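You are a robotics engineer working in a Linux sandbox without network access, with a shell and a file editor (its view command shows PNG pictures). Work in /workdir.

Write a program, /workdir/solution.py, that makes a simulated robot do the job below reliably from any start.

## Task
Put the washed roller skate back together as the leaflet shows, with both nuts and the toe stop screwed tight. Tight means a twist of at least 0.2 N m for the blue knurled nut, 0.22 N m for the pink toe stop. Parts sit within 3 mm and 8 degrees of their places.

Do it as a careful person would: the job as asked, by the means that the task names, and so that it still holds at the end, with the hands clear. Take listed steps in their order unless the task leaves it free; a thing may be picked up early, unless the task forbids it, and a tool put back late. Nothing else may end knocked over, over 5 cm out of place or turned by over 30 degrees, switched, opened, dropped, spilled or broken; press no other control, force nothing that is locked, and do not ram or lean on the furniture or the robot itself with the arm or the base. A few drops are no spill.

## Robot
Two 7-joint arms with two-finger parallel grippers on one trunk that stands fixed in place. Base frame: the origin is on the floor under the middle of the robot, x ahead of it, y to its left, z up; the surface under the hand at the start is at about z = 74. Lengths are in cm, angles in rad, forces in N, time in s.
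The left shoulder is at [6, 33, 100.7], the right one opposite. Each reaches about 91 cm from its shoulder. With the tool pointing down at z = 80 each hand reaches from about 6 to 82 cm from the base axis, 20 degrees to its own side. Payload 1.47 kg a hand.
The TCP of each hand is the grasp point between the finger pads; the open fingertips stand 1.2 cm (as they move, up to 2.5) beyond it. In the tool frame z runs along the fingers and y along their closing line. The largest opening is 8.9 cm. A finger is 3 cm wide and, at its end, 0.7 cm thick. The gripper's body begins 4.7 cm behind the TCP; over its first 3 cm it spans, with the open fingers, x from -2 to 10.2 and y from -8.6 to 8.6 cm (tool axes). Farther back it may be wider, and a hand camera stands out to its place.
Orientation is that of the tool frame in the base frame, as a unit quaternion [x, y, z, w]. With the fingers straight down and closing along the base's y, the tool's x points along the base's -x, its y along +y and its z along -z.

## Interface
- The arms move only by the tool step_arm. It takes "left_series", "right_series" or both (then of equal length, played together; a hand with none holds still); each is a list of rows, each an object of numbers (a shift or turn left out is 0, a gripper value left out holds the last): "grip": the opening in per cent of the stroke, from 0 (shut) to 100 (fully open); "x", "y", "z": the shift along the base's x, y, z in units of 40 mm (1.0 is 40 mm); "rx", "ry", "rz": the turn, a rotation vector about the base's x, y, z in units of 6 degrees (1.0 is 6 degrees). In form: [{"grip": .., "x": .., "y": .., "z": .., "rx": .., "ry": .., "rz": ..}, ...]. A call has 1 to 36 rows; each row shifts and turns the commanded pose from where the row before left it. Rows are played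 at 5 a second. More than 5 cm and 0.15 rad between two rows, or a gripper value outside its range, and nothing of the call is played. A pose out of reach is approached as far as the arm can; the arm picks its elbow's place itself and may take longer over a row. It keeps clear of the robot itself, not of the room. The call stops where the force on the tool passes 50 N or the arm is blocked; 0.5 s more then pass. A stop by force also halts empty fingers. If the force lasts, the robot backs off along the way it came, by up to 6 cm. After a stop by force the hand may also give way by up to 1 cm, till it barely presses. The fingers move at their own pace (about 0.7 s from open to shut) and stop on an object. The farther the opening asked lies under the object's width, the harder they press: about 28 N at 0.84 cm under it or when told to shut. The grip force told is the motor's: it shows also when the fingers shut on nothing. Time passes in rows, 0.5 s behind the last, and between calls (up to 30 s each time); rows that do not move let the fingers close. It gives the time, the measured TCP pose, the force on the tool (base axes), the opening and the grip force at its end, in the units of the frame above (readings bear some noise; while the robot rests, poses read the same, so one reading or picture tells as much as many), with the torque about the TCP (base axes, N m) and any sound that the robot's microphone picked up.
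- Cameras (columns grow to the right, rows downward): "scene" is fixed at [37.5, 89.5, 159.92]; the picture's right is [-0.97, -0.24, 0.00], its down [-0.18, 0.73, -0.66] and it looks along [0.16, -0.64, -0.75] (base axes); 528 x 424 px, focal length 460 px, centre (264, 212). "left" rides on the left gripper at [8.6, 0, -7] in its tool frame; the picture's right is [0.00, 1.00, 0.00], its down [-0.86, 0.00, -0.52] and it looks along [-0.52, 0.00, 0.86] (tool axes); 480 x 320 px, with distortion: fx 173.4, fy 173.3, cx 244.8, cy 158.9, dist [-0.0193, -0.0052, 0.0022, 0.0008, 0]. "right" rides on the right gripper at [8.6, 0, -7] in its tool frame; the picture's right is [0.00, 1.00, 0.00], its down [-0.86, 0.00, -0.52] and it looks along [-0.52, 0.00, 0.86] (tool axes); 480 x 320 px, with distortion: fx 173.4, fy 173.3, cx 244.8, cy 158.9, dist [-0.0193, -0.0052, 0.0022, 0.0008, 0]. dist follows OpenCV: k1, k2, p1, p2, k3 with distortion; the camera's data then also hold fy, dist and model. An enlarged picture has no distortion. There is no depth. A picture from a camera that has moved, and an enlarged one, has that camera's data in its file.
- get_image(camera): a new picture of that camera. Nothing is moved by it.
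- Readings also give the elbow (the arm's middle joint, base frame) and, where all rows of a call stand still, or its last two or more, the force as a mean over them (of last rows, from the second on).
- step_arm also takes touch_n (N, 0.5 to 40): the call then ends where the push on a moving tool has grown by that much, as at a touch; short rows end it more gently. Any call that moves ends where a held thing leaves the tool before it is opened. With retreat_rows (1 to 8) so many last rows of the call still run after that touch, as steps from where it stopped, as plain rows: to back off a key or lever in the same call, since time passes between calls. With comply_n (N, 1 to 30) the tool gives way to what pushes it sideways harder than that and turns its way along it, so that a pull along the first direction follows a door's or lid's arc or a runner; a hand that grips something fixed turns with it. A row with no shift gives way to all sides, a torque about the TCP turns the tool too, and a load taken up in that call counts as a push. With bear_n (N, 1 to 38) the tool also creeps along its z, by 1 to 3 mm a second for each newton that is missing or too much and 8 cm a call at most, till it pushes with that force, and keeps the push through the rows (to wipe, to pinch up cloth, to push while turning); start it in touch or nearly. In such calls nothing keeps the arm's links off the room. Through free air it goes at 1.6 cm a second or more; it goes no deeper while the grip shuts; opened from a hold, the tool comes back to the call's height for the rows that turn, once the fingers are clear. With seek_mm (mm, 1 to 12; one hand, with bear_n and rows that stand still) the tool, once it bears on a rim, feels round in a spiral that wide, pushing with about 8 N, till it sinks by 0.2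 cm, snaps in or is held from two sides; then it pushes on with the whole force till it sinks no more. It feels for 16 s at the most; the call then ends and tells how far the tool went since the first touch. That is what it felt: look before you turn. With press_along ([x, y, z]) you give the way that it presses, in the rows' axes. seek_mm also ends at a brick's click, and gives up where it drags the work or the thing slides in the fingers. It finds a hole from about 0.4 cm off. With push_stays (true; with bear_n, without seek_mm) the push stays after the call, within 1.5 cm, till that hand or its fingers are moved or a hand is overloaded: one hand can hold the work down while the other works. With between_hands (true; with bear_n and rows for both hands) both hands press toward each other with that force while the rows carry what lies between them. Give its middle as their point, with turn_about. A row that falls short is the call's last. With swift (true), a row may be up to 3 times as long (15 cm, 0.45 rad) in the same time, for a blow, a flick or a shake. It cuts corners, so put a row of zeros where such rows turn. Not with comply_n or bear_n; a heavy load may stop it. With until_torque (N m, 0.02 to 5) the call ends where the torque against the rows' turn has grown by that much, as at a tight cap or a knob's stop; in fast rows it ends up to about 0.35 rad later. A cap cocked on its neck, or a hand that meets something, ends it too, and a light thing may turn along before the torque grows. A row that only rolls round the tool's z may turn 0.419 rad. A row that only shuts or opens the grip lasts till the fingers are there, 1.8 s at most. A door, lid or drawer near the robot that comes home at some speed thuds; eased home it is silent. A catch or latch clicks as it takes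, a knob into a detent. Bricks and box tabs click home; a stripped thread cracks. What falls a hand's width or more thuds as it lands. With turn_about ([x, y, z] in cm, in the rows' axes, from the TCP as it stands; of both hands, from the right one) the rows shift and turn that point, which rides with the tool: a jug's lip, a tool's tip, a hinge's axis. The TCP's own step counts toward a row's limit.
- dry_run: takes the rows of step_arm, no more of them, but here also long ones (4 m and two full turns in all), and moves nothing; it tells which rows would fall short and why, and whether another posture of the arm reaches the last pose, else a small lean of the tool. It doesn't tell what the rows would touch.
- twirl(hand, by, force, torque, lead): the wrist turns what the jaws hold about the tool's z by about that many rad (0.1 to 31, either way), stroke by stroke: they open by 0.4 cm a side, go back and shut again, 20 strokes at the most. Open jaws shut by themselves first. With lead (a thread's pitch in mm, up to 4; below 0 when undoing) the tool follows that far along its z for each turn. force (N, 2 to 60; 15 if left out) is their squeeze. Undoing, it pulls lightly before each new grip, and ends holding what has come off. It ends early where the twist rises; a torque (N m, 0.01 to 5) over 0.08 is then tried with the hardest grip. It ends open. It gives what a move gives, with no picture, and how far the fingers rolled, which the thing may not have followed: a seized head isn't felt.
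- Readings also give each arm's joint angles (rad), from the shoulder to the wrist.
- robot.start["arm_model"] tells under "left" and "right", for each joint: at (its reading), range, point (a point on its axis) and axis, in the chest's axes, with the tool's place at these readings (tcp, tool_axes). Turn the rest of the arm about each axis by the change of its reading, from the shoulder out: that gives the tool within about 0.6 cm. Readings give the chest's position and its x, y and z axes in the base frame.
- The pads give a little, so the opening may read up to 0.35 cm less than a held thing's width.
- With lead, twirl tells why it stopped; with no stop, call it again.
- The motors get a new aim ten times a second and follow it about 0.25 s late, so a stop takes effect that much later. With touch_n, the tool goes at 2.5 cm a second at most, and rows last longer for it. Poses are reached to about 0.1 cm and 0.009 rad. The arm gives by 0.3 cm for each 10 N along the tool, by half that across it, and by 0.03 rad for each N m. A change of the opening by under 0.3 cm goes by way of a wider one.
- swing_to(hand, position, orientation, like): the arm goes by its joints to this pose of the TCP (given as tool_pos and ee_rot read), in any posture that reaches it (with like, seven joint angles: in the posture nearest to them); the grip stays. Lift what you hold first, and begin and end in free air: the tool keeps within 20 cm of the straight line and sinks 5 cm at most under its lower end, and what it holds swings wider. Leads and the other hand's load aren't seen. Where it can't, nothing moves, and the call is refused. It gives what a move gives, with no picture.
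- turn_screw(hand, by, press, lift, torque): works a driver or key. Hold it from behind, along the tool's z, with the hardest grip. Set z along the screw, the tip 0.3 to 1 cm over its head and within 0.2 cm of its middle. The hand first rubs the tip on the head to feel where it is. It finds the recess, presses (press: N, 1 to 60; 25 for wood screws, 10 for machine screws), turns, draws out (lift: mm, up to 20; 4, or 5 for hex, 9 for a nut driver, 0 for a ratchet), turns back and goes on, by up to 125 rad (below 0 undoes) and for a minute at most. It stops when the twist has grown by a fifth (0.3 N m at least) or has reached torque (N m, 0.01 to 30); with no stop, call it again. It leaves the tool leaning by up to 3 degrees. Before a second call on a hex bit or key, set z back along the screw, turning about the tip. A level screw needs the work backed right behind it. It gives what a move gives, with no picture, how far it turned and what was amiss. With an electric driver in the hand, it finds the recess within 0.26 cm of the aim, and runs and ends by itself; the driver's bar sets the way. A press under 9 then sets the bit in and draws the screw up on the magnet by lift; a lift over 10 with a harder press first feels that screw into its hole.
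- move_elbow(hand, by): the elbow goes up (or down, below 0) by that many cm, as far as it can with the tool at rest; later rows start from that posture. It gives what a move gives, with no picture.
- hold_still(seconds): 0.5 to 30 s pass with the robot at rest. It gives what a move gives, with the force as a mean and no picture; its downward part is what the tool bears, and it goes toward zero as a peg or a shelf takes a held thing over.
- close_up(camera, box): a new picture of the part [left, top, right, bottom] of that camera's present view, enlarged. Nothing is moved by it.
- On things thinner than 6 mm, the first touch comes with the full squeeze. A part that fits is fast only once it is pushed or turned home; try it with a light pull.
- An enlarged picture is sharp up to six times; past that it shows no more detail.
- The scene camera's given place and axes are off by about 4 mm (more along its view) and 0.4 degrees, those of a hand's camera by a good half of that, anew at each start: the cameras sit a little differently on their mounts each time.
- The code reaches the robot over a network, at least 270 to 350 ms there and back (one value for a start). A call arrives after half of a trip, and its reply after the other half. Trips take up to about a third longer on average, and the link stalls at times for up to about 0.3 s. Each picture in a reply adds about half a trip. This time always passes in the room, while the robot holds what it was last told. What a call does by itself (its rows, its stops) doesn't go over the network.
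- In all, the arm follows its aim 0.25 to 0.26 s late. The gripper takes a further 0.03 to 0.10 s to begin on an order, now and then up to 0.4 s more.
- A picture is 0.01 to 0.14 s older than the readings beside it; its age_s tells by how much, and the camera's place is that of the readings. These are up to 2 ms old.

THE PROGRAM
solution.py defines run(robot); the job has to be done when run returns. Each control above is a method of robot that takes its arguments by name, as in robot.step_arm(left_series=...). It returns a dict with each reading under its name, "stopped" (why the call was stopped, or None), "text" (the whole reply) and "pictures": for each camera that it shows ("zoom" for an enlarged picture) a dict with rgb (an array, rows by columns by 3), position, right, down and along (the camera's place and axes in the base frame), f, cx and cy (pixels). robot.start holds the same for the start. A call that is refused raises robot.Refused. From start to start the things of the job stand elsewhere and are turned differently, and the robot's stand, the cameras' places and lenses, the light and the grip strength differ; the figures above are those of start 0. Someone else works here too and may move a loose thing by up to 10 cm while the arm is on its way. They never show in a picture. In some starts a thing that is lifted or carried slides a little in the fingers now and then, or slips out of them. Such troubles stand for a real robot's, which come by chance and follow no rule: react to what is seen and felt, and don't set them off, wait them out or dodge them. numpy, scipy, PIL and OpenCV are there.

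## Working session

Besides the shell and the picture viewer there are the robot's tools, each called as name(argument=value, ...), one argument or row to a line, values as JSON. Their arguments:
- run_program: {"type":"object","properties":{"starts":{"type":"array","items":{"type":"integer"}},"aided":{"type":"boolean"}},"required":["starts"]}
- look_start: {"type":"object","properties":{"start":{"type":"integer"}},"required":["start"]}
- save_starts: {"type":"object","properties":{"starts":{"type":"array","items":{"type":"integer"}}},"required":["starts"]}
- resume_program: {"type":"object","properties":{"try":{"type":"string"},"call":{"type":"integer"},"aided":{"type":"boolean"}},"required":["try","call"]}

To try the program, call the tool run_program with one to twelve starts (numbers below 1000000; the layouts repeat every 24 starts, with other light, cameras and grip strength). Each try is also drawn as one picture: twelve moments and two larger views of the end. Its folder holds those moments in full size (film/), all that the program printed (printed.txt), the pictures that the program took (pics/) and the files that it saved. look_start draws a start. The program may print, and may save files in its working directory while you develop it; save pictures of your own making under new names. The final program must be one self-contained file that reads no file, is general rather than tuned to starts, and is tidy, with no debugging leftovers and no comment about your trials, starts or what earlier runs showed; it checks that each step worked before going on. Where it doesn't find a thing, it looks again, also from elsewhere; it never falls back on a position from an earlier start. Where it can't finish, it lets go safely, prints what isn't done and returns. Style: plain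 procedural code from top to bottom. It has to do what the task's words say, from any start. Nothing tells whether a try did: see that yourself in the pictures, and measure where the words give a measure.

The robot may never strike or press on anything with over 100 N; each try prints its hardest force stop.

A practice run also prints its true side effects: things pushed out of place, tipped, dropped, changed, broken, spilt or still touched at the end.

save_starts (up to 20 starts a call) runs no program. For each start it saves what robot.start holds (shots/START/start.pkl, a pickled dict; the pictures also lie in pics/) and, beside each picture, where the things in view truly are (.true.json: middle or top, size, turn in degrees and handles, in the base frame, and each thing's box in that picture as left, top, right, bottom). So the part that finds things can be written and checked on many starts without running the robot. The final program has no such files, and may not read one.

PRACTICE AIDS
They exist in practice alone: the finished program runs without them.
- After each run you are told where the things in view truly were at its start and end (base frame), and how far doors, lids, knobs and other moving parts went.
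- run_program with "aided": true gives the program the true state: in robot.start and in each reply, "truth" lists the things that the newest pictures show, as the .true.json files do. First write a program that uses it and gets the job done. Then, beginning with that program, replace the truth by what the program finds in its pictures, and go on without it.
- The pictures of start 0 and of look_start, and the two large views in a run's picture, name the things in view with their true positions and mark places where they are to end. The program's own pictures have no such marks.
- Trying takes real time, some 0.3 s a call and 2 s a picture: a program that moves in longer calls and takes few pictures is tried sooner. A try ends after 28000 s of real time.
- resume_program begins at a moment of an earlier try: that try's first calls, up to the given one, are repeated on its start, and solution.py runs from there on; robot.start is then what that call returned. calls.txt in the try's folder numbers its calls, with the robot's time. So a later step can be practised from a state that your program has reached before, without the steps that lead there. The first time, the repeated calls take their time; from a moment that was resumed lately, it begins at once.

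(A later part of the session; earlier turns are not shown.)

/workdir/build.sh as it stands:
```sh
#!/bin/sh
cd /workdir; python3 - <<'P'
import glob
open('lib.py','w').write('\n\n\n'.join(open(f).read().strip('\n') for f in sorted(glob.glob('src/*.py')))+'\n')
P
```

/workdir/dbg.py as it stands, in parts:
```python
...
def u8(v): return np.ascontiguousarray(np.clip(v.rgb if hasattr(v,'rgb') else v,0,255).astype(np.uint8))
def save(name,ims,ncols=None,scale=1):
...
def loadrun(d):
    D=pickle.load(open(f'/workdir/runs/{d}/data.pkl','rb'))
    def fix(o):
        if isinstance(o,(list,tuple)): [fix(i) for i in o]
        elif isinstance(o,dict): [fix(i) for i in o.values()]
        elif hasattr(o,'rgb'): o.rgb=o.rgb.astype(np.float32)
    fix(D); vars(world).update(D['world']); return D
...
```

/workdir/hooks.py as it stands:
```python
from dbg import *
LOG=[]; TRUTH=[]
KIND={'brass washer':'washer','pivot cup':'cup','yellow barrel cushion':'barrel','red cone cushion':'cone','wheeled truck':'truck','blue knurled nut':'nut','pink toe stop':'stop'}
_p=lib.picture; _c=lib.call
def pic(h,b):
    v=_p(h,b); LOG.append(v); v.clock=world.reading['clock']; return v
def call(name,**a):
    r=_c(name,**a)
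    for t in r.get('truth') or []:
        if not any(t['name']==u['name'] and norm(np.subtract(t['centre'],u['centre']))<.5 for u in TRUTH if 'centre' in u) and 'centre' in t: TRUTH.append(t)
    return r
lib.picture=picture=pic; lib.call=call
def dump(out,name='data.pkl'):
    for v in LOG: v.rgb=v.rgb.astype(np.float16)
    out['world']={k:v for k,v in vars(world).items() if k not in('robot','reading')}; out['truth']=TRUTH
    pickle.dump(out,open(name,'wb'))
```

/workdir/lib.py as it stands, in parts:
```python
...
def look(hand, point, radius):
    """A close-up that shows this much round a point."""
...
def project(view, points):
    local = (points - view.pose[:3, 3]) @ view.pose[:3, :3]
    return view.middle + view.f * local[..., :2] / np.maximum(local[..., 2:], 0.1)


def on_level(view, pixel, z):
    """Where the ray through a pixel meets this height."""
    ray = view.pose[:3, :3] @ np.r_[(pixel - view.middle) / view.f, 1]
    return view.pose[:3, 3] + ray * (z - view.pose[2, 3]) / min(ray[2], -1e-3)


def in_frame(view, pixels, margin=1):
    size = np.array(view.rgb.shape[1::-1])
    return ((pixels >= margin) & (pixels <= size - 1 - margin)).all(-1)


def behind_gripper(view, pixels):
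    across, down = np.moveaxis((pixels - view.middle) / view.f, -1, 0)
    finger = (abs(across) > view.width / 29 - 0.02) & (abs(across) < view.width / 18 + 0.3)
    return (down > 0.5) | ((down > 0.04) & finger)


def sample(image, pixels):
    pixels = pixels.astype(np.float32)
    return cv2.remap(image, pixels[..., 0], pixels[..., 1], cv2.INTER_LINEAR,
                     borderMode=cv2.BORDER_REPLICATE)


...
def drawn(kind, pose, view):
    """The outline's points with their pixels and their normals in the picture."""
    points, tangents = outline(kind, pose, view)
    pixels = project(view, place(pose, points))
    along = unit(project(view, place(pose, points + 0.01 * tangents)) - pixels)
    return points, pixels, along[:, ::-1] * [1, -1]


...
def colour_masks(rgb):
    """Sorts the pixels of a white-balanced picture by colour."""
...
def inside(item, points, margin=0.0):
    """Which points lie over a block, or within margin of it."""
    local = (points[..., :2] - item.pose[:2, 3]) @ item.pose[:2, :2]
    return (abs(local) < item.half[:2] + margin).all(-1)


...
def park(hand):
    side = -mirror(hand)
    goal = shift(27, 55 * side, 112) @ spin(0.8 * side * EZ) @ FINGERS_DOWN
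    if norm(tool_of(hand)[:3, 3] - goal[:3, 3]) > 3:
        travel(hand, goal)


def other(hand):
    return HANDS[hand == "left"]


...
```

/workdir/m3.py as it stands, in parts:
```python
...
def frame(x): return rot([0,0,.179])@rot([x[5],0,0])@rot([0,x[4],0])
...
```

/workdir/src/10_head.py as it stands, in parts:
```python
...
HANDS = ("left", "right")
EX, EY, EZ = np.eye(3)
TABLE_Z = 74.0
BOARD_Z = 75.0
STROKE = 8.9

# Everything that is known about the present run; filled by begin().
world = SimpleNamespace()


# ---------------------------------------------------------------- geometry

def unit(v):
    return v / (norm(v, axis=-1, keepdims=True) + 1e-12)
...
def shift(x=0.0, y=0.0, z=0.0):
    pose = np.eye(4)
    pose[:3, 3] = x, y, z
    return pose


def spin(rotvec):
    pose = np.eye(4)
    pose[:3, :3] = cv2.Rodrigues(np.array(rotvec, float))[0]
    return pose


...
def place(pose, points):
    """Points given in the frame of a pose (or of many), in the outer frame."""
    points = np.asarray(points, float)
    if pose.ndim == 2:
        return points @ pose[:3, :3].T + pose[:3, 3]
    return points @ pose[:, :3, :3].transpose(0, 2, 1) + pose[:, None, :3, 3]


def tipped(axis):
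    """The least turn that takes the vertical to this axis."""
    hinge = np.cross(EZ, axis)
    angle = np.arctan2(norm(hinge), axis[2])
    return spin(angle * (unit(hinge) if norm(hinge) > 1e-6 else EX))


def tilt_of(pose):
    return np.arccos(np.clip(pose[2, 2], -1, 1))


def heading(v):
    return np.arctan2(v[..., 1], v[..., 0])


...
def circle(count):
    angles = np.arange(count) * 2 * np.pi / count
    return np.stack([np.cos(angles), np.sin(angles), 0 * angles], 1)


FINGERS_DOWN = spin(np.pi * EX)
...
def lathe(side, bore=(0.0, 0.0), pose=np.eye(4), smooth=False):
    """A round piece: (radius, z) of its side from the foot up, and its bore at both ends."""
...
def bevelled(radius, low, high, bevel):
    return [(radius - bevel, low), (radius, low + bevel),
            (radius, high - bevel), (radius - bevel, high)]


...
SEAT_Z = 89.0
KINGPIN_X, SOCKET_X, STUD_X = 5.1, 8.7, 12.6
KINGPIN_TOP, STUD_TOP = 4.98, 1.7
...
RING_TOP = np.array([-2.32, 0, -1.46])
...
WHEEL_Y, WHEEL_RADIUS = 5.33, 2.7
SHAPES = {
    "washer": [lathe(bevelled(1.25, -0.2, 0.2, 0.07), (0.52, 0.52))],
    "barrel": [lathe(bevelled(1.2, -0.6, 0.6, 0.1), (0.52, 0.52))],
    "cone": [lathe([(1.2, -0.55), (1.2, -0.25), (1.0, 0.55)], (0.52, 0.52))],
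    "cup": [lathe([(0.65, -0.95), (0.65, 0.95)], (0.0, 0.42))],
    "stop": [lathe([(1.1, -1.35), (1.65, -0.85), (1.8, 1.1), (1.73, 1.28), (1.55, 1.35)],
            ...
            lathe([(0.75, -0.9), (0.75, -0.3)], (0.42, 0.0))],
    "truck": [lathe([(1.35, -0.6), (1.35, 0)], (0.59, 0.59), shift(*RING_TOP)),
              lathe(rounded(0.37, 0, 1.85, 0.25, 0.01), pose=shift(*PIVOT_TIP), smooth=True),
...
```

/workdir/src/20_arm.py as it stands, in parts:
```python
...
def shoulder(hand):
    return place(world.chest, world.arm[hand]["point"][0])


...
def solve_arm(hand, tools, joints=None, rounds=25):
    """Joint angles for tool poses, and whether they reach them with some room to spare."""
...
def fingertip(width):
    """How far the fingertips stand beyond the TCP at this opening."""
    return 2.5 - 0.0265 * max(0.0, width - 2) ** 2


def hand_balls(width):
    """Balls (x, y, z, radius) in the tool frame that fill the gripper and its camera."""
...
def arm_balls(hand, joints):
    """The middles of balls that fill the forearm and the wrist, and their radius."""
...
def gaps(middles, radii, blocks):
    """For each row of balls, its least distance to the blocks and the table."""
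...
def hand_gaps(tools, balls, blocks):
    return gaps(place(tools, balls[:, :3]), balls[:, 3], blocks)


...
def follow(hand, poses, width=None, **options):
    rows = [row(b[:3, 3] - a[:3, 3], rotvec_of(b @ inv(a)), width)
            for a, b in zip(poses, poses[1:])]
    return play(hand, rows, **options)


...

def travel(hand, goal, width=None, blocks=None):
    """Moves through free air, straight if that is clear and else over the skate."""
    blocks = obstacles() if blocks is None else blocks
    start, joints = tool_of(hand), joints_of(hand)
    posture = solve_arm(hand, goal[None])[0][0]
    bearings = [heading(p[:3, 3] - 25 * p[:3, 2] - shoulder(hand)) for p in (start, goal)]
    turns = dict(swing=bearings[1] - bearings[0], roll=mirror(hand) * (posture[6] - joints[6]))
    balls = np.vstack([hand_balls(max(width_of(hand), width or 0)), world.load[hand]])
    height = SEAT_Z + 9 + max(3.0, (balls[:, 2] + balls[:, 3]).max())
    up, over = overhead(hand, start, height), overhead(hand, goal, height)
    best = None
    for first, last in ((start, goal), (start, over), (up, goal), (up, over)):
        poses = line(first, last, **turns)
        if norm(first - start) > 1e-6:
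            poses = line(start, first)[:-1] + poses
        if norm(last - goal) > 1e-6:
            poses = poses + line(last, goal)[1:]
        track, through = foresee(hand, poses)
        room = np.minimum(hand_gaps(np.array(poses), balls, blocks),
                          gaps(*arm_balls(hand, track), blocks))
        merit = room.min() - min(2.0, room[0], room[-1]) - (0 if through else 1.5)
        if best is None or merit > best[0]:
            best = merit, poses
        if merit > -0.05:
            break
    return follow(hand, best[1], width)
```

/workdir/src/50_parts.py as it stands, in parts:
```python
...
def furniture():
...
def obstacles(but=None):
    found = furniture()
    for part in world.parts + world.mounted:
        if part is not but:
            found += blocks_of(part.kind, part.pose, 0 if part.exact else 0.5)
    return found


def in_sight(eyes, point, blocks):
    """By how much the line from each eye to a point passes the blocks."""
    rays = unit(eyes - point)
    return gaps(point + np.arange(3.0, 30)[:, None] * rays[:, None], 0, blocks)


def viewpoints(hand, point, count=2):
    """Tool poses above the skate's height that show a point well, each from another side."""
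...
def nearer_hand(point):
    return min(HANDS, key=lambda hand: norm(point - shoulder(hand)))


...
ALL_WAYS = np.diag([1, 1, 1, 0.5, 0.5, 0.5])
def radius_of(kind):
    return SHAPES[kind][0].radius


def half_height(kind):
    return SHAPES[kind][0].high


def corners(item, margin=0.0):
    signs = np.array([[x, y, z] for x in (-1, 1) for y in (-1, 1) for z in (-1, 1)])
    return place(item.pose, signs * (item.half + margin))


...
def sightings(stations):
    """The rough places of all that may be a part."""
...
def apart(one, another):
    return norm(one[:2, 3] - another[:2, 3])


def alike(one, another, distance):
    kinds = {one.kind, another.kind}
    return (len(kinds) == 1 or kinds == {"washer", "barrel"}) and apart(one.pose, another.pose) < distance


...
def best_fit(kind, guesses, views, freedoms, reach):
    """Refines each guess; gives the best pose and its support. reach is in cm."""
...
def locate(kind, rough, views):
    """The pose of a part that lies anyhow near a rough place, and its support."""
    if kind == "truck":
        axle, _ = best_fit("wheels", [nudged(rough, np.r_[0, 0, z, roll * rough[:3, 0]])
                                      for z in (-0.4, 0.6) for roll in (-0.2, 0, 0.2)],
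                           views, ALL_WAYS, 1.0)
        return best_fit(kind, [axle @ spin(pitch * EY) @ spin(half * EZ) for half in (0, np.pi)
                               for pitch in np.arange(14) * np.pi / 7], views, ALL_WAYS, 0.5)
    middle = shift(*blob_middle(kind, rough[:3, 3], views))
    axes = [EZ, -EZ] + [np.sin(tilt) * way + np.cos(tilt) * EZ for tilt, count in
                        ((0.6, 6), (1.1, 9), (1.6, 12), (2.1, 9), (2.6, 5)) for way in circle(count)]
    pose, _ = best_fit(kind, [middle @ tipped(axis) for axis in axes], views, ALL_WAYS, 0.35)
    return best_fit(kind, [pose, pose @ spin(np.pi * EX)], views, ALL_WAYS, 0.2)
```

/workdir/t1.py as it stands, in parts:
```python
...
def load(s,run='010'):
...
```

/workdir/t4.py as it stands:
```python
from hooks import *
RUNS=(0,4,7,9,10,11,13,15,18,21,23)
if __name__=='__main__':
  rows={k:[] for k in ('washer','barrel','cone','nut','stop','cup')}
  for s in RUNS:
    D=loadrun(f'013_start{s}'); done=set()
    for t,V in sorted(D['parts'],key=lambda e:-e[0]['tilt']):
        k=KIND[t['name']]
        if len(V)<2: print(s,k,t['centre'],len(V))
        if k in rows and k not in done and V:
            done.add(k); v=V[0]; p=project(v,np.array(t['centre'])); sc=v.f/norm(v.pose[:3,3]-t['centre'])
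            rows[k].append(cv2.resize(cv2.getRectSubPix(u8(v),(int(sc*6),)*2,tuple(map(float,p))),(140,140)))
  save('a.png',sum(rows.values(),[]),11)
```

View /workdir/v/a.png

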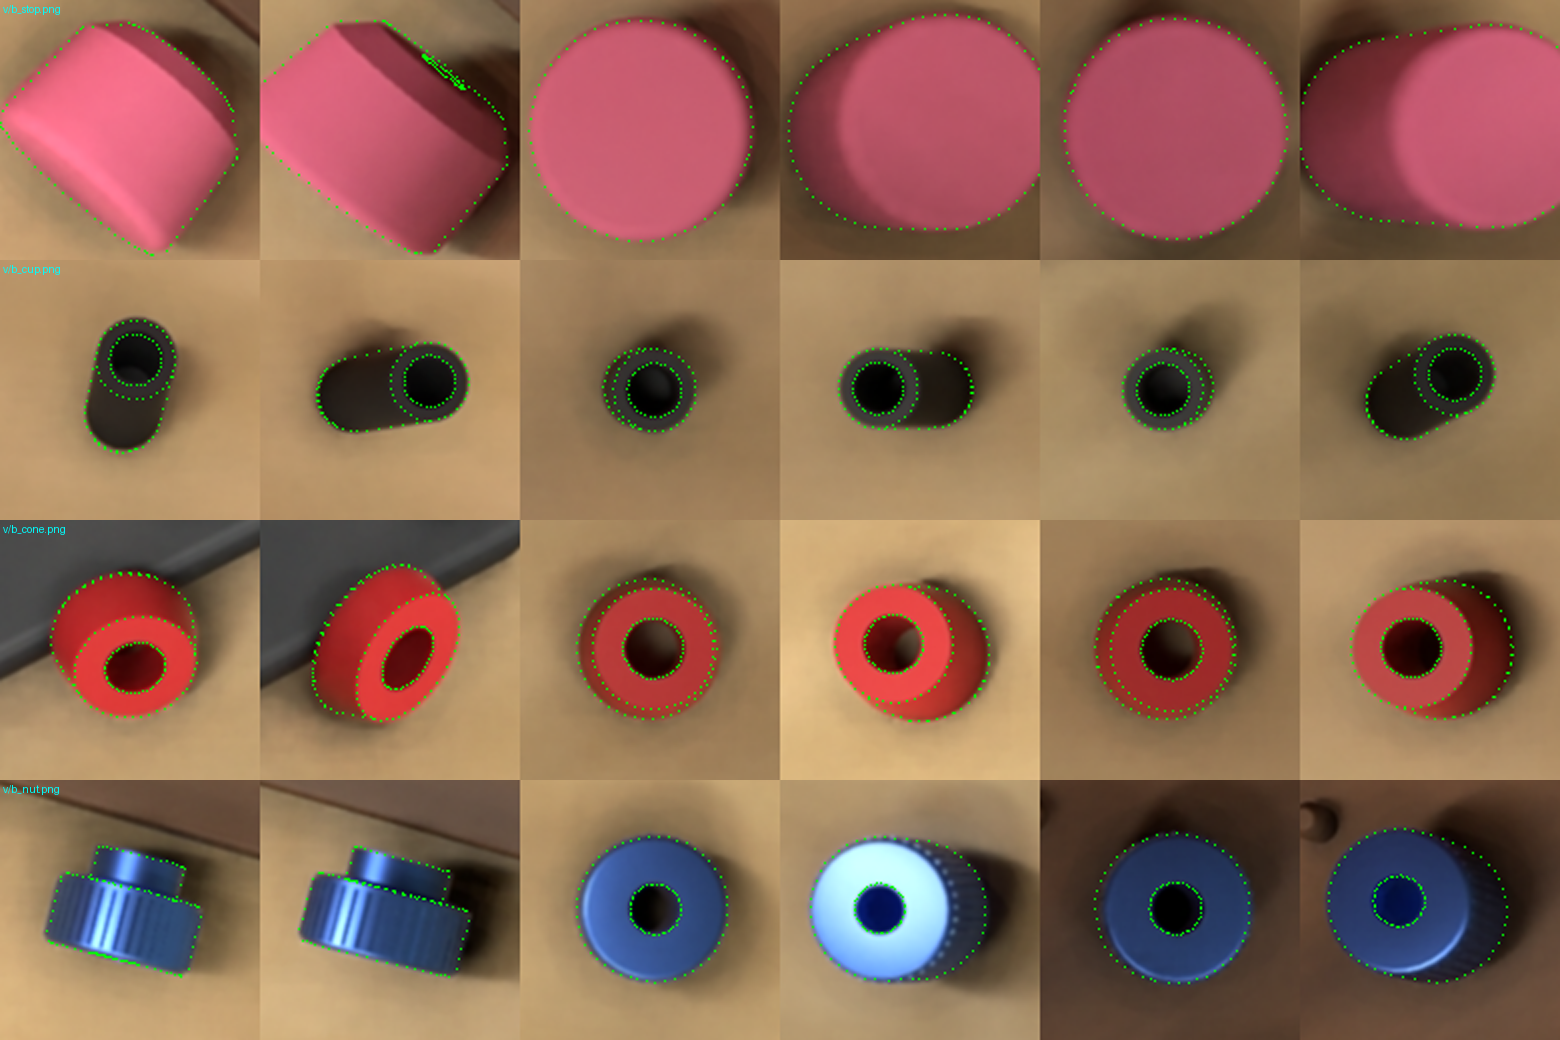

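```bash
cd /workdir && python3 - <<'E'
s=open('src/10_head.py').read()
a=s.index('    "washer": [lathe'); b=s.index('    "truck": [lathe')
s=s[:a]+'''    "washer": [lathe(bevelled(1.28, -0.2, 0.2, 0.08), (0.52, 0.52), smooth=True)],
    "barrel": [lathe(bevelled(1.24, -0.6, 0.6, 0.11), (0.52, 0.52), smooth=True)],
    "cone": [lathe([(1.2, -0.55), (1.24, -0.45), (1.05, 0.55)], (0.52, 0.52))],
    "cup": [lathe([(0.65, -0.95), (0.69, -0.85), (0.69, 0.95)], (0.0, 0.45))],
    "stop": [lathe([(1.22, -1.35), (1.76, -0.79), (1.86, 1.18), (1.8, 1.3), (1.68, 1.35)],
                   (0.43, 0.0), smooth=True)],
    "nut": [lathe(bevelled(1.24, -0.31, 0.9, 0.07), (0.0, 0.43), smooth=True),
            lathe([(0.76, -0.9), (0.76, -0.31)], (0.43, 0.0))],
'''+s[b:]
s=s.replace('''world = SimpleNamespace()
''','''world = SimpleNamespace()


class Trouble(Exception):
    """A step did not work as planned."""
''')
open('src/10_head.py','w').write(s)

s=open('src/20_arm.py').read()
s=s.replace('''    height = SEAT_Z + 9 + max(3.0, (balls[:, 2] + balls[:, 3]).max())
''','''    height = SEAT_Z + 8.5 + max((balls[:, 3] - balls[:, :3] @ p[2, :3]).max() for p in (start, goal))
''').replace('''    return follow(hand, best[1], width)''','''    stopped = follow(hand, best[1], width)
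    if stopped:
        raise Trouble("the arm stopped on its way: " + stopped)''').replace('''def travel(hand, goal, width=None, blocks=None):''','''def travel(hand, goal, width=None):''').replace("obstacles() if blocks is None else blocks","obstacles()")
open('src/20_arm.py','w').write(s)

s=open('src/50_parts.py').read()
s=s.replace('''    return best_fit(kind, [pose, pose @ spin(np.pi * EX)], views, ALL_WAYS, 0.2)
''','''    pose, merit = best_fit(kind, [pose, pose @ spin(np.pi * EX)], views, ALL_WAYS, 0.2)
    levels = (TABLE_Z, BOARD_Z, PEG_Z) if kind == "washer" else (TABLE_Z, BOARD_Z)
    feet = [on_level(views[0], project(views[0], pose[:3, 3]), z + half_height(kind)) for z in levels]
    for up, bonus in ((-EZ, 0.02), (EZ, 0.05)):
        level, agreement = best_fit(kind, [shift(*foot) @ tipped(up) for foot in feet],
                                    views, ALL_WAYS[:3], 0.2)
        foot = min(feet, key=lambda foot: abs(foot[2] - level[2, 3]))
        if agreement + bonus > merit and abs(foot[2] - level[2, 3]) < 0.25:
            pose, merit = shift(z=foot[2] - level[2, 3]) @ level, agreement
    if kind in ("washer", "barrel") and pose[2, 2] < 0:
        pose = pose @ spin(np.pi * EX)
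    return pose, merit


def colour_share(kind, pose, views):
    """How much of what lies within a small part's outline has the part's colour."""
    hits = []
    for view in views:
        area = np.zeros(view.rgb.shape[:2], np.uint8)
        cv2.fillConvexPoly(area, cv2.convexHull(np.int32(drawn(kind, pose, view)[1])), 1)
        hits.append((colour_masks(view.rgb)[kind] * area).sum() / max(1, area.sum()))
    return np.mean(hits)


def identify(part, views):
    """Settles what a sighting is and just how it lies; says if it is a part at all."""
    fits = []
    for kind in ("washer", "barrel") if part.kind in ("washer", "barrel") else (part.kind,):
        pose, merit = locate(kind, part.pose, views)
        if merit > 0.45 and apart(pose, part.pose) < 3.5 and pose[2, 3] > TABLE_Z:
            fits.append((merit + 0.3 * colour_share(kind, pose, views), kind, pose))
    if fits:
        _, part.kind, part.pose = max(fits, key=lambda fit: fit[0])
        part.exact = True
    return bool(fits)


def forget(part):
    world.parts = [known for known in world.parts if known is not part]


def size_of(kind):
    return 9.0 if kind == "truck" else radius_of(kind) + 1.8


def inspect(point):
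    """Looks closely, from two sides, at all the parts round a point."""
    hand = nearer_hand(point)
    park(other(hand))
    spot, near, views = shift(*point), [], {}
    for tool in viewpoints(hand, point):
        travel(hand, tool, STROKE)
        if not near:
            near = [part for part in world.parts if apart(part.pose, spot) < 5 + size_of(part.kind)]
            for new in sightings([[look(hand, point, 16)]]):
                if not any(alike(known, new, size_of(new.kind) / 2) for known in world.parts):
                    world.parts.append(new)
                    near.append(new)
        for part in near:
            views.setdefault(id(part), []).append(look(hand, part.pose[:3, 3], size_of(part.kind)))
    for part in near:
        eyes = np.array([view.pose[:3, 3] for view in views[id(part)]])
        clear = all(in_frame(view, project(view, part.pose[:3, 3]), 40)
                    and not behind_gripper(view, project(view, part.pose[:3, 3]))
                    for view in views[id(part)])
        clear = clear and in_sight(eyes, part.pose[:3, 3], furniture()).min() > 0.7
        if (clear or apart(part.pose, spot) < 0.1) and not identify(part, views[id(part)]):
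            forget(part)
        elif any(known is not part and known.exact and alike(known, part, 1.0) for known in world.parts):
            forget(part)
''')
s=s.replace('''        if part is not but:
''','''        if part is not but and (part.exact or part.weight > 0.2):
''')
open('src/50_parts.py','w').write(s)
s=open('src/10_head.py').read().replace('BOARD_Z = 75.0\n','BOARD_Z = 75.0\nPEG_Z = 75.8\n')
open('src/10_head.py','w').write(s)
E
cat > src/60_plan.py <<'E'
# ---------------------------------------------------------------- planning grips

# Where a part is gripped, in its own frame, and how far the fingertips may go past that point.
HOLDS = {"washer": (0.0, (0.25, 0.1)), "barrel": (0.0, (0.35, 0.0)), "cone": (0.0, (0.3, 0.0)),
         "cup": (0.55, (0.4, 0.15)), "nut": (0.45, (0.4, 0.15)), "stop": (0.9, (1.0, 0.4))}
THREADED = ("nut", "stop")
HOVER = 3.5
TURNS = np.array([spin(k * np.pi / 12 * EZ) for k in range(24)])


def thickness(kind):
    return 2.92 if kind == "truck" else 2 * radius_of(kind)


def grips(kind):
    """The ways to hold a part: its pose in the tool frame, the tool's lean on it, and a merit."""
    tip, found = fingertip(thickness(kind)), []
    for lean in np.radians(np.arange(-60, 61, 10)):
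        if kind == "truck":
            for wheel in (-WHEEL_Y, WHEEL_Y):
                for half in (0, np.pi):
                    tool = (shift(y=wheel) @ spin(half * EZ) @ spin(lean * EY) @ FINGERS_DOWN
                            @ shift(z=-tip - 0.85))
                    found.append((inv(tool), lean, 0.3 * half - 0.6 * abs(lean)))
            continue
        height, bites = HOLDS[kind]
        for bite in bites:
            for aside in (-0.9, -0.45, 0, 0.45, 0.9):
                tool = shift(z=height) @ spin(lean * EY) @ FINGERS_DOWN @ shift(aside, 0, bite - tip)
                found.append((inv(tool), lean, 2 * (bite - bites[0]) - abs(lean) - 0.3 * abs(aside)))
    return [np.array(column) for column in zip(*found)]


def rate_tools(hand, tools, kind, spare, blocks, lift, back=0.0):
    """A merit for each tool pose by the room round it; -inf where it is blocked or out of reach.

    The fingers open by spare. The hand comes down by lift and then along its fingers by back.
    """
    balls = np.vstack([hand_balls(thickness(kind) + spare), hand_balls(thickness(kind) + 0.3)[12:]])
    merit = np.zeros(len(tools))
    wrists = tools[:, :3, 3] - 24.7 * tools[:, :3, 2]
    alive = np.flatnonzero((norm(wrists - shoulder(hand), axis=1) < 73) & (tools[:, 2, 2] < -0.5))
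    near = [item for item in blocks if len(tools) and
            norm(tools[:, :3, 3] - item.pose[:3, 3], axis=1).min() < 2 * norm(item.half) + 14]
    alive = alive[hand_gaps(tools[alive], balls, near) > 0.06]
    body = balls[balls[:, 3] > 1]
    alive = alive[hand_gaps(tools[alive], body, near) > 0.4]
    merit[alive] += 2 * np.minimum(hand_gaps(shift(z=0.6) @ tools[alive], balls, near), 0.6)
    merit[alive] += 0.4 * np.minimum(hand_gaps(tools[alive], body, near), 2.0)
    for up, out in [(0, back / 2), (0, back)] + [(z, back) for z in (2, 4, 7, 10, 14)]:
        alive = alive[hand_gaps(shift(z=up) @ tools[alive] @ shift(z=-out), balls, near) > 0.06]
    if len(alive):
        joints, reached = solve_arm(hand, tools[alive], rounds=14)
        reached &= solve_arm(hand, shift(z=lift) @ tools[alive] @ shift(z=-back), joints, 5)[1]
        room = gaps(*arm_balls(hand, joints), blocks)
        merit[alive] += 0.3 * np.minimum(room, 2.5) - 0.05 * abs(joints[:, 6])
        merit[alive] -= np.maximum(0, abs(joints[:, 6]) - 2.4) + 2 * np.maximum(0, 0.9 - joints[:, 3])
        alive = alive[reached & (room > 0.5)]
    return np.where(np.isin(np.arange(len(tools)), alive), merit, -np.inf)


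def best_tools(hand, kind, poses, held, *room):
    """For each grip, the best tool pose and its merit over several poses of the part."""
    if kind != "truck":
        poses = (poses[:, None] @ TURNS).reshape(-1, 4, 4)
    tools = poses @ inv(held)[:, None]
    merit = rate_tools(hand, tools.reshape(-1, 4, 4), kind, *room).reshape(tools.shape[:2])
    best = np.arange(len(held)), merit.argmax(1)
    return tools[best], merit[best]


def rise_for(kind, goal):
    """How far above its place a part is when it first meets its pin or socket."""
    if kind == "cup":
        return SEAT_Z + half_height(kind) - goal[2, 3]
    top = STUD_TOP if abs(place(inv(world.skate), goal[:3, 3])[0] - STUD_X) < 1 else KINGPIN_TOP
    return SEAT_Z + top - goal[2, 3] + (0.6 - RING_TOP[2] if kind == "truck" else half_height(kind))


def free_spots(part, goals):
    """Roomy places on the table from which a hand that reaches a goal can take the part."""
    spots = np.array([[x, y, TABLE_Z + 4] for x in range(32, 70, 2) for y in range(-44, 45, 2)], float)
    spots = spots[inside(world.table, spots, -9)]
    room = np.full(len(spots), 4 + 1.3 * size_of(part.kind))
    for item in obstacles(part):
        hull = cv2.convexHull(np.float32(corners(item)[:, :2]))
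        margin = 4.0 if corners(item)[:, 2].max() > TABLE_Z + 9 else 0.0
        room = np.minimum(room, [-cv2.pointPolygonTest(hull, (x, y), True) - margin for x, y, _ in spots])
    takers = {nearer_hand(goal[:3, 3]) for goal in goals}
    strain = {hand: np.maximum(0, abs(norm((spots - shoulder(hand))[:, :2], axis=1) - 52) - 8)
              for hand in HANDS}
    merit = room - 0.4 * (np.min([strain[hand] for hand in takers], 0) + strain[nearer_hand(part.pose[:3, 3])])
    merit -= 0.01 * norm(spots - part.pose[:3, 3], axis=1)
    chosen = []
    for _ in range(3):
        chosen.append(spots[merit.argmax(), :2])
        merit[norm(spots[:, :2] - chosen[-1], axis=1) < 8] -= 3
    return chosen


def resting(kind, turn, spot):
    """The pose in which a part that is turned like this touches the table at a spot."""
    lowest = min(place(turn @ piece.pose, radius * circle(36) + z * EZ)[:, 2].min()
                 for piece in SHAPES[kind] for radius, z in piece.profile)
    return shift(*spot, TABLE_Z - lowest) @ turn


def rest_options(part, spots):
    """Ways to set a part down that bring it nearer to upright: its poses, and a merit."""
    if part.kind == "truck":
        return [(np.array([resting("truck", turn @ spin(-0.33 * EY), spot)
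                           for turn in TURNS for spot in spots]), 0.0)]
    tilts = {"cup": [0], "nut": [0, 0.2], "stop": [0, 0.2]}.get(part.kind, [0, 0.3, 0.6])
    if tilt_of(part.pose) > 2.1:
        tilts = [1.4 if part.kind == "cone" else 1.57]
    return [(np.array([shift(z=drop) @ resting(part.kind, spin(side * tilt * EY), spots[0])
                       for side in (1, -1)[:1 + (tilt > 0)]]), -2.5 * (tilt - tilts[0]) - 3 * drop)
            for tilt in tilts for drop in (0, 0.4)]


def plan_move(part, goals):
    """How to take a part: to its place if that can be done in one go, else to a better rest."""
    kind, blocks = part.kind, obstacles(part)
    held, leans, merits = grips(kind)
    poses = [part.pose]
    if kind != "truck" and tilt_of(part.pose) > 2.1:
        poses = [part.pose @ spin(np.pi * EX)]
    elif kind in ("washer", "barrel") and tilt_of(part.pose) > 1.2:
        poses.append(part.pose @ spin(np.pi * EX))
    ways = []
    for hand in HANDS:
        for spare, back, cost in ((1.3, HOVER, 0.0), (0.7, HOVER, 1.0), (0.7, 9.0, 1.3)):
            tools, merit = best_tools(hand, kind, np.array(poses), held, spare, blocks, 1.0, back)
            for k in np.flatnonzero(np.isfinite(merit)):
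                ways.append(SimpleNamespace(hand=hand, tool=tools[k], held=held[k], lean=leans[k],
                                            spare=spare, back=back, goal=None,
                                            merit=merit[k] + merits[k] - cost))
            if (merit + merits).max() > 2.2:
                break
    plans = []

    def weigh(hand, chosen, ends, goal, bonus, lift):
        chosen = [way for way in chosen if way.hand == hand]
        if chosen:
            tools, merit = best_tools(hand, kind, ends, np.array([way.held for way in chosen]),
                                      0.7, blocks, lift)
            plans.extend(SimpleNamespace(**{**vars(way), "goal": goal, "end": tool,
                                            "merit": way.merit + extra + bonus})
                         for way, tool, extra in zip(chosen, tools, merit) if np.isfinite(extra))

    straight = [way for way in ways if tilt_of(part.pose) < 2.1 and abs(way.lean) < 0.6]
    if kind in THREADED:
        straight = [way for way in straight if abs(way.lean) + abs(way.held[0, 3]) < 0.01]
    for hand in HANDS:
        for goal in goals:
            end = world.skate_for[hand] @ goal
            weigh(hand, straight, end[None], goal, 0.0, rise_for(kind, end) + 1.0)
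    if not plans:
        for ends, bonus in rest_options(part, free_spots(part, [world.skate @ goal for goal in goals])):
            for hand in HANDS:
                weigh(hand, ways, ends, None, bonus, 3.0)
    return max(plans, key=lambda plan: plan.merit, default=None)
E
python3 - <<'E'
s=open('/workdir/src/60_plan.py').read()
s=s.replace('''    if kind != "truck":
        poses = (poses[:, None] @ TURNS).reshape(-1, 4, 4)
    tools = poses @''','''    tools = poses @''')
s=s.replace('''def best_tools(''','''def same_poses(kind, pose):
    """The poses that make no difference to a part."""
    return pose[None] if kind == "truck" else pose @ TURNS


def best_tools(''')
s=s.replace('''    return [(np.array([shift(z=drop) @ resting(part.kind, spin(side * tilt * EY), spots[0])
                       for side in (1, -1)[:1 + (tilt > 0)]]), -2.5 * (tilt - tilts[0]) - 3 * drop)
''','''    return [(np.vstack([shift(*spots[0], drop) @ TURNS @ resting(part.kind, spin(side * tilt * EY), (0, 0))
                        for side in (1, -1)[:1 + (tilt > 0)]]), -2.5 * (tilt - tilts[0]) - 3 * drop)
''')
s=s.replace('''    ways = []
''','''    if kind != "truck":
        poses = [shift(*pose[:3, 3]) @ tipped(pose[:3, 2]) @ spin(heading(pose[:3, 2]) * EZ) for pose in poses]
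    poses = np.vstack([same_poses(kind, pose) for pose in poses])
    ways = []
''').replace('np.array(poses), held','poses, held').replace('weigh(hand, straight, end[None]','weigh(hand, straight, same_poses(kind, end)')
open('/workdir/src/60_plan.py','w').write(s)
E
cat > src/80_steps.py <<'E'
# ---------------------------------------------------------------- the job

def on_kingpins(z):
    return [shift(KINGPIN_X, 0, z), shift(-KINGPIN_X, 0, z)]


# The leaflet's steps: a name, the kind of part, and its places in the skate's frame.
STEPS = [("lower washers", "washer", [shift(STUD_X, 0, 0.2)] + on_kingpins(0.2)),
         ("toe stop", "stop", [shift(STUD_X, 0, 1.75)]),
         ("pivot cups", "cup", [shift(SOCKET_X, 0, 0.1), shift(-SOCKET_X, 0, 0.1)]),
         ("yellow cushions", "barrel", on_kingpins(1.0)),
         ("trucks", "truck", [spin(half * EZ) @ shift(KINGPIN_X, 0, 2.2) @ shift(*-RING_TOP)
                              for half in (0, np.pi)]),
         ("red cushions", "cone", on_kingpins(2.75)),
         ("upper washers", "washer", on_kingpins(3.5)),
         ("nuts", "nut", on_kingpins(4.6))]
E
./build.sh; cat > t9.py <<'E'
from hooks import *
from t4 import RUNS
rng=np.random.default_rng(0)
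for s in RUNS[int(sys.argv[1])::2]:
    D=loadrun(f'013_start{s}'); world.parts=[]; world.mounted=[]; msg=[]
    for t,V in D['parts']:
        k=KIND[t['name']]; c=np.array(t['centre'])
        p=SimpleNamespace(kind=k,pose=shift(*(c[:2]+rng.normal(0,.4,2)),75.3),exact=False,weight=1)
        if k=='truck': p=min([f for f in sightings([[v] for v in V]) if f.kind=='truck'],key=lambda f:apart(f.pose,p.pose))
        ok=identify(p,V); world.parts.append(p)
        if not ok or p.kind!=k or abs(np.degrees(tilt_of(p.pose))-t['tilt'])>3 or (k!='truck' and norm(p.pose[:3,3]-c)>.2): msg.append(f'BAD {k} {c} {ok} {p.kind} {p.pose[:3,3]} {np.degrees(tilt_of(p.pose)):.0f}')
    t0=time.time()
    for name,kind,goals in STEPS:
        goals=list(goals); n=0
        while goals:
            part=[p for p in world.parts if p.kind==kind][0]; pl=plan_move(part,goals); n+=1
            if pl is None or n>7: msg.append(f'FAIL({kind} {part.pose[:3,3]} {np.degrees(tilt_of(part.pose)):.0f})'); g=goals[0]; n=0
            else:
                if pl.lean or pl.goal is None: msg.append(f"{kind}:{pl.hand[0]}{np.degrees(pl.lean):.0f}"+('>rest' if pl.goal is None else ''))
                g=pl.goal
            if g is None:
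                e=pl.end@pl.held
                part.pose=e if kind=='truck' else e@spin(np.pi*EX) if tilt_of(part.pose)>2.1 else resting(kind,np.eye(4),e[:2,3])
            else:
                goals=[x for x in goals if x is not g]; forget(part); part.pose=world.skate@g; world.mounted.append(part)
    print(s,round(time.time()-t0),*msg,flush=True)
E
export OMP_NUM_THREADS=1; (python3 t9.py 0 > o0.txt 2>&1 & python3 t9.py 1 > o1.txt 2>&1; wait); cat o0.txt o1.txt
```

```text
0 44 washer:l30>rest stop:r-10>rest FAIL(cup [85.39 52.1  74.95] 0) cup:l-10 barrel:l-10 truck:l-20 cone:l10 cone:r-10 nut:r10>rest nut:r0>rest
7 38 washer:l-20>rest cup:r-20 barrel:r-10 barrel:r-10 FAIL(truck [76.24 11.01 77.18] 20) cone:r-50>rest cone:r-10 washer:r-10 nut:l40>rest nut:r0>rest
10 35 BAD stop [ 44.2 -20.1  75.7] True stop [ 44.23 -20.05  76.22] 86 stop:l30>rest barrel:r30 barrel:r-20 cone:r-10 nut:r-30>rest
13 27 stop:r-50>rest cup:l-20 barrel:l-10 FAIL(cone [65.87 18.02 74.55] 180) cone:r-50>rest washer:r-20
18 21 BAD nut [ 38.8 -15.4  74.9] True nut [ 38.83 -15.45  74.94] 5 BAD stop [ 68.8 -25.8  75.4] True stop [ 68.82 -25.82  75.27] 4 FAIL(cup [63.97 35.19 74.95] 0) barrel:l20 barrel:l-10 truck:l10 truck:l10 cone:l10 cone:l20
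23 47 stop:l-10>rest cup:r10 truck:l-10 truck:l10 nut:r-20>rest
4 28 barrel:r-10 nut:l30>rest nut:r-30>rest
9 34 stop:r30>rest cup:l30 cone:l10 washer:l-10 nut:r-50>rest
11 28 BAD cup [44.3  9.8 74.9] True cup [44.33  9.69 74.64] 0 cone:l-10>rest cone:r20>rest washer:l-10 washer:l-10 nut:r-20>rest
15 30 cup:l-10 barrel:r30 truck:l-30 truck:r-30 cone:r20 nut:l-40>rest nut:r-40>rest
21 32 stop:l10>rest cup:l20 barrel:r-20 cone:r-50>rest cone:r-50>rest washer:l-10 nut:l40>rest
```

```bash
cd /workdir && cat > t3.py <<'E'
from hooks import *
D=loadrun('013_start18')
V=D['calleft'][1:]
print([ (V[k+1].tool-V[k].tool)[:3,3].round(3).tolist() for k in range(0,15,3)],[(S[1].tool-S[0].tool)[:3,3].round(3).tolist() for S in D['stations']])
def plane(views,pose,hx,hy,st=0.05):
    g=np.stack(np.meshgrid(np.arange(-hx,hx,st),np.arange(hy,-hy,-st)),-1); pts=place(pose,np.dstack([g,0*g[...,0]]))
    out=np.zeros(pts.shape,np.float32)
    for v in views:
        px=project(v,pts); s=in_frame(v,px); out[s]=sample(v.rgb,px)[s]
    im=u8(out)
    for x in range(-int(hx)//2*2,int(hx),2):
        for y in range(-int(hy)//2*2,int(hy),2): cv2.circle(im,(int((x+hx)/st),int((hy-y)/st)),2 if x%10==0 and y%10==0 else 1,(0,255,0),-1)
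    return im
ims=[]
for s,sk in ((3,(58,19.8)),(1,(58,14.8))):
    d=pickle.load(open(f'shots/{s}/start.pkl','rb'))['pictures']['scene']
    P=shift(*d['position']); P[:3,:3]=np.stack([d['right'],d['down'],d['along']],1)
    v=SimpleNamespace(rgb=255*(d['rgb']/np.float32(255))**.6,f=d['f'],middle=np.array([d['cx'],d['cy']]),pose=P)
    p=project(v,np.array([*sk,82])); ims.append(cv2.resize(cv2.getRectSubPix(u8(v),(160,160),tuple(map(float,p))),(560,560),interpolation=cv2.INTER_CUBIC))
t,V=[e for e in D['parts'] if e[0]['centre'][0]==63.9][0]
ims.append(np.vstack([255*(v.rgb[20:300]/255)**.6 for v in V]))
save('a.png',ims)
E
python3 t3.py
```

```text
[[-0.0, 0.001, 0.001], [-0.006, 0.002, 0.009], [-0.001, -0.004, -0.001], [-0.006, 0.006, 0.002], [0.009, -0.006, 0.009]] [[-0.001, 0.001, 0.0], [-0.002, 0.001, -0.009], [-0.001, 0.01, 0.0], [-0.018, 0.009, -0.001]]
```

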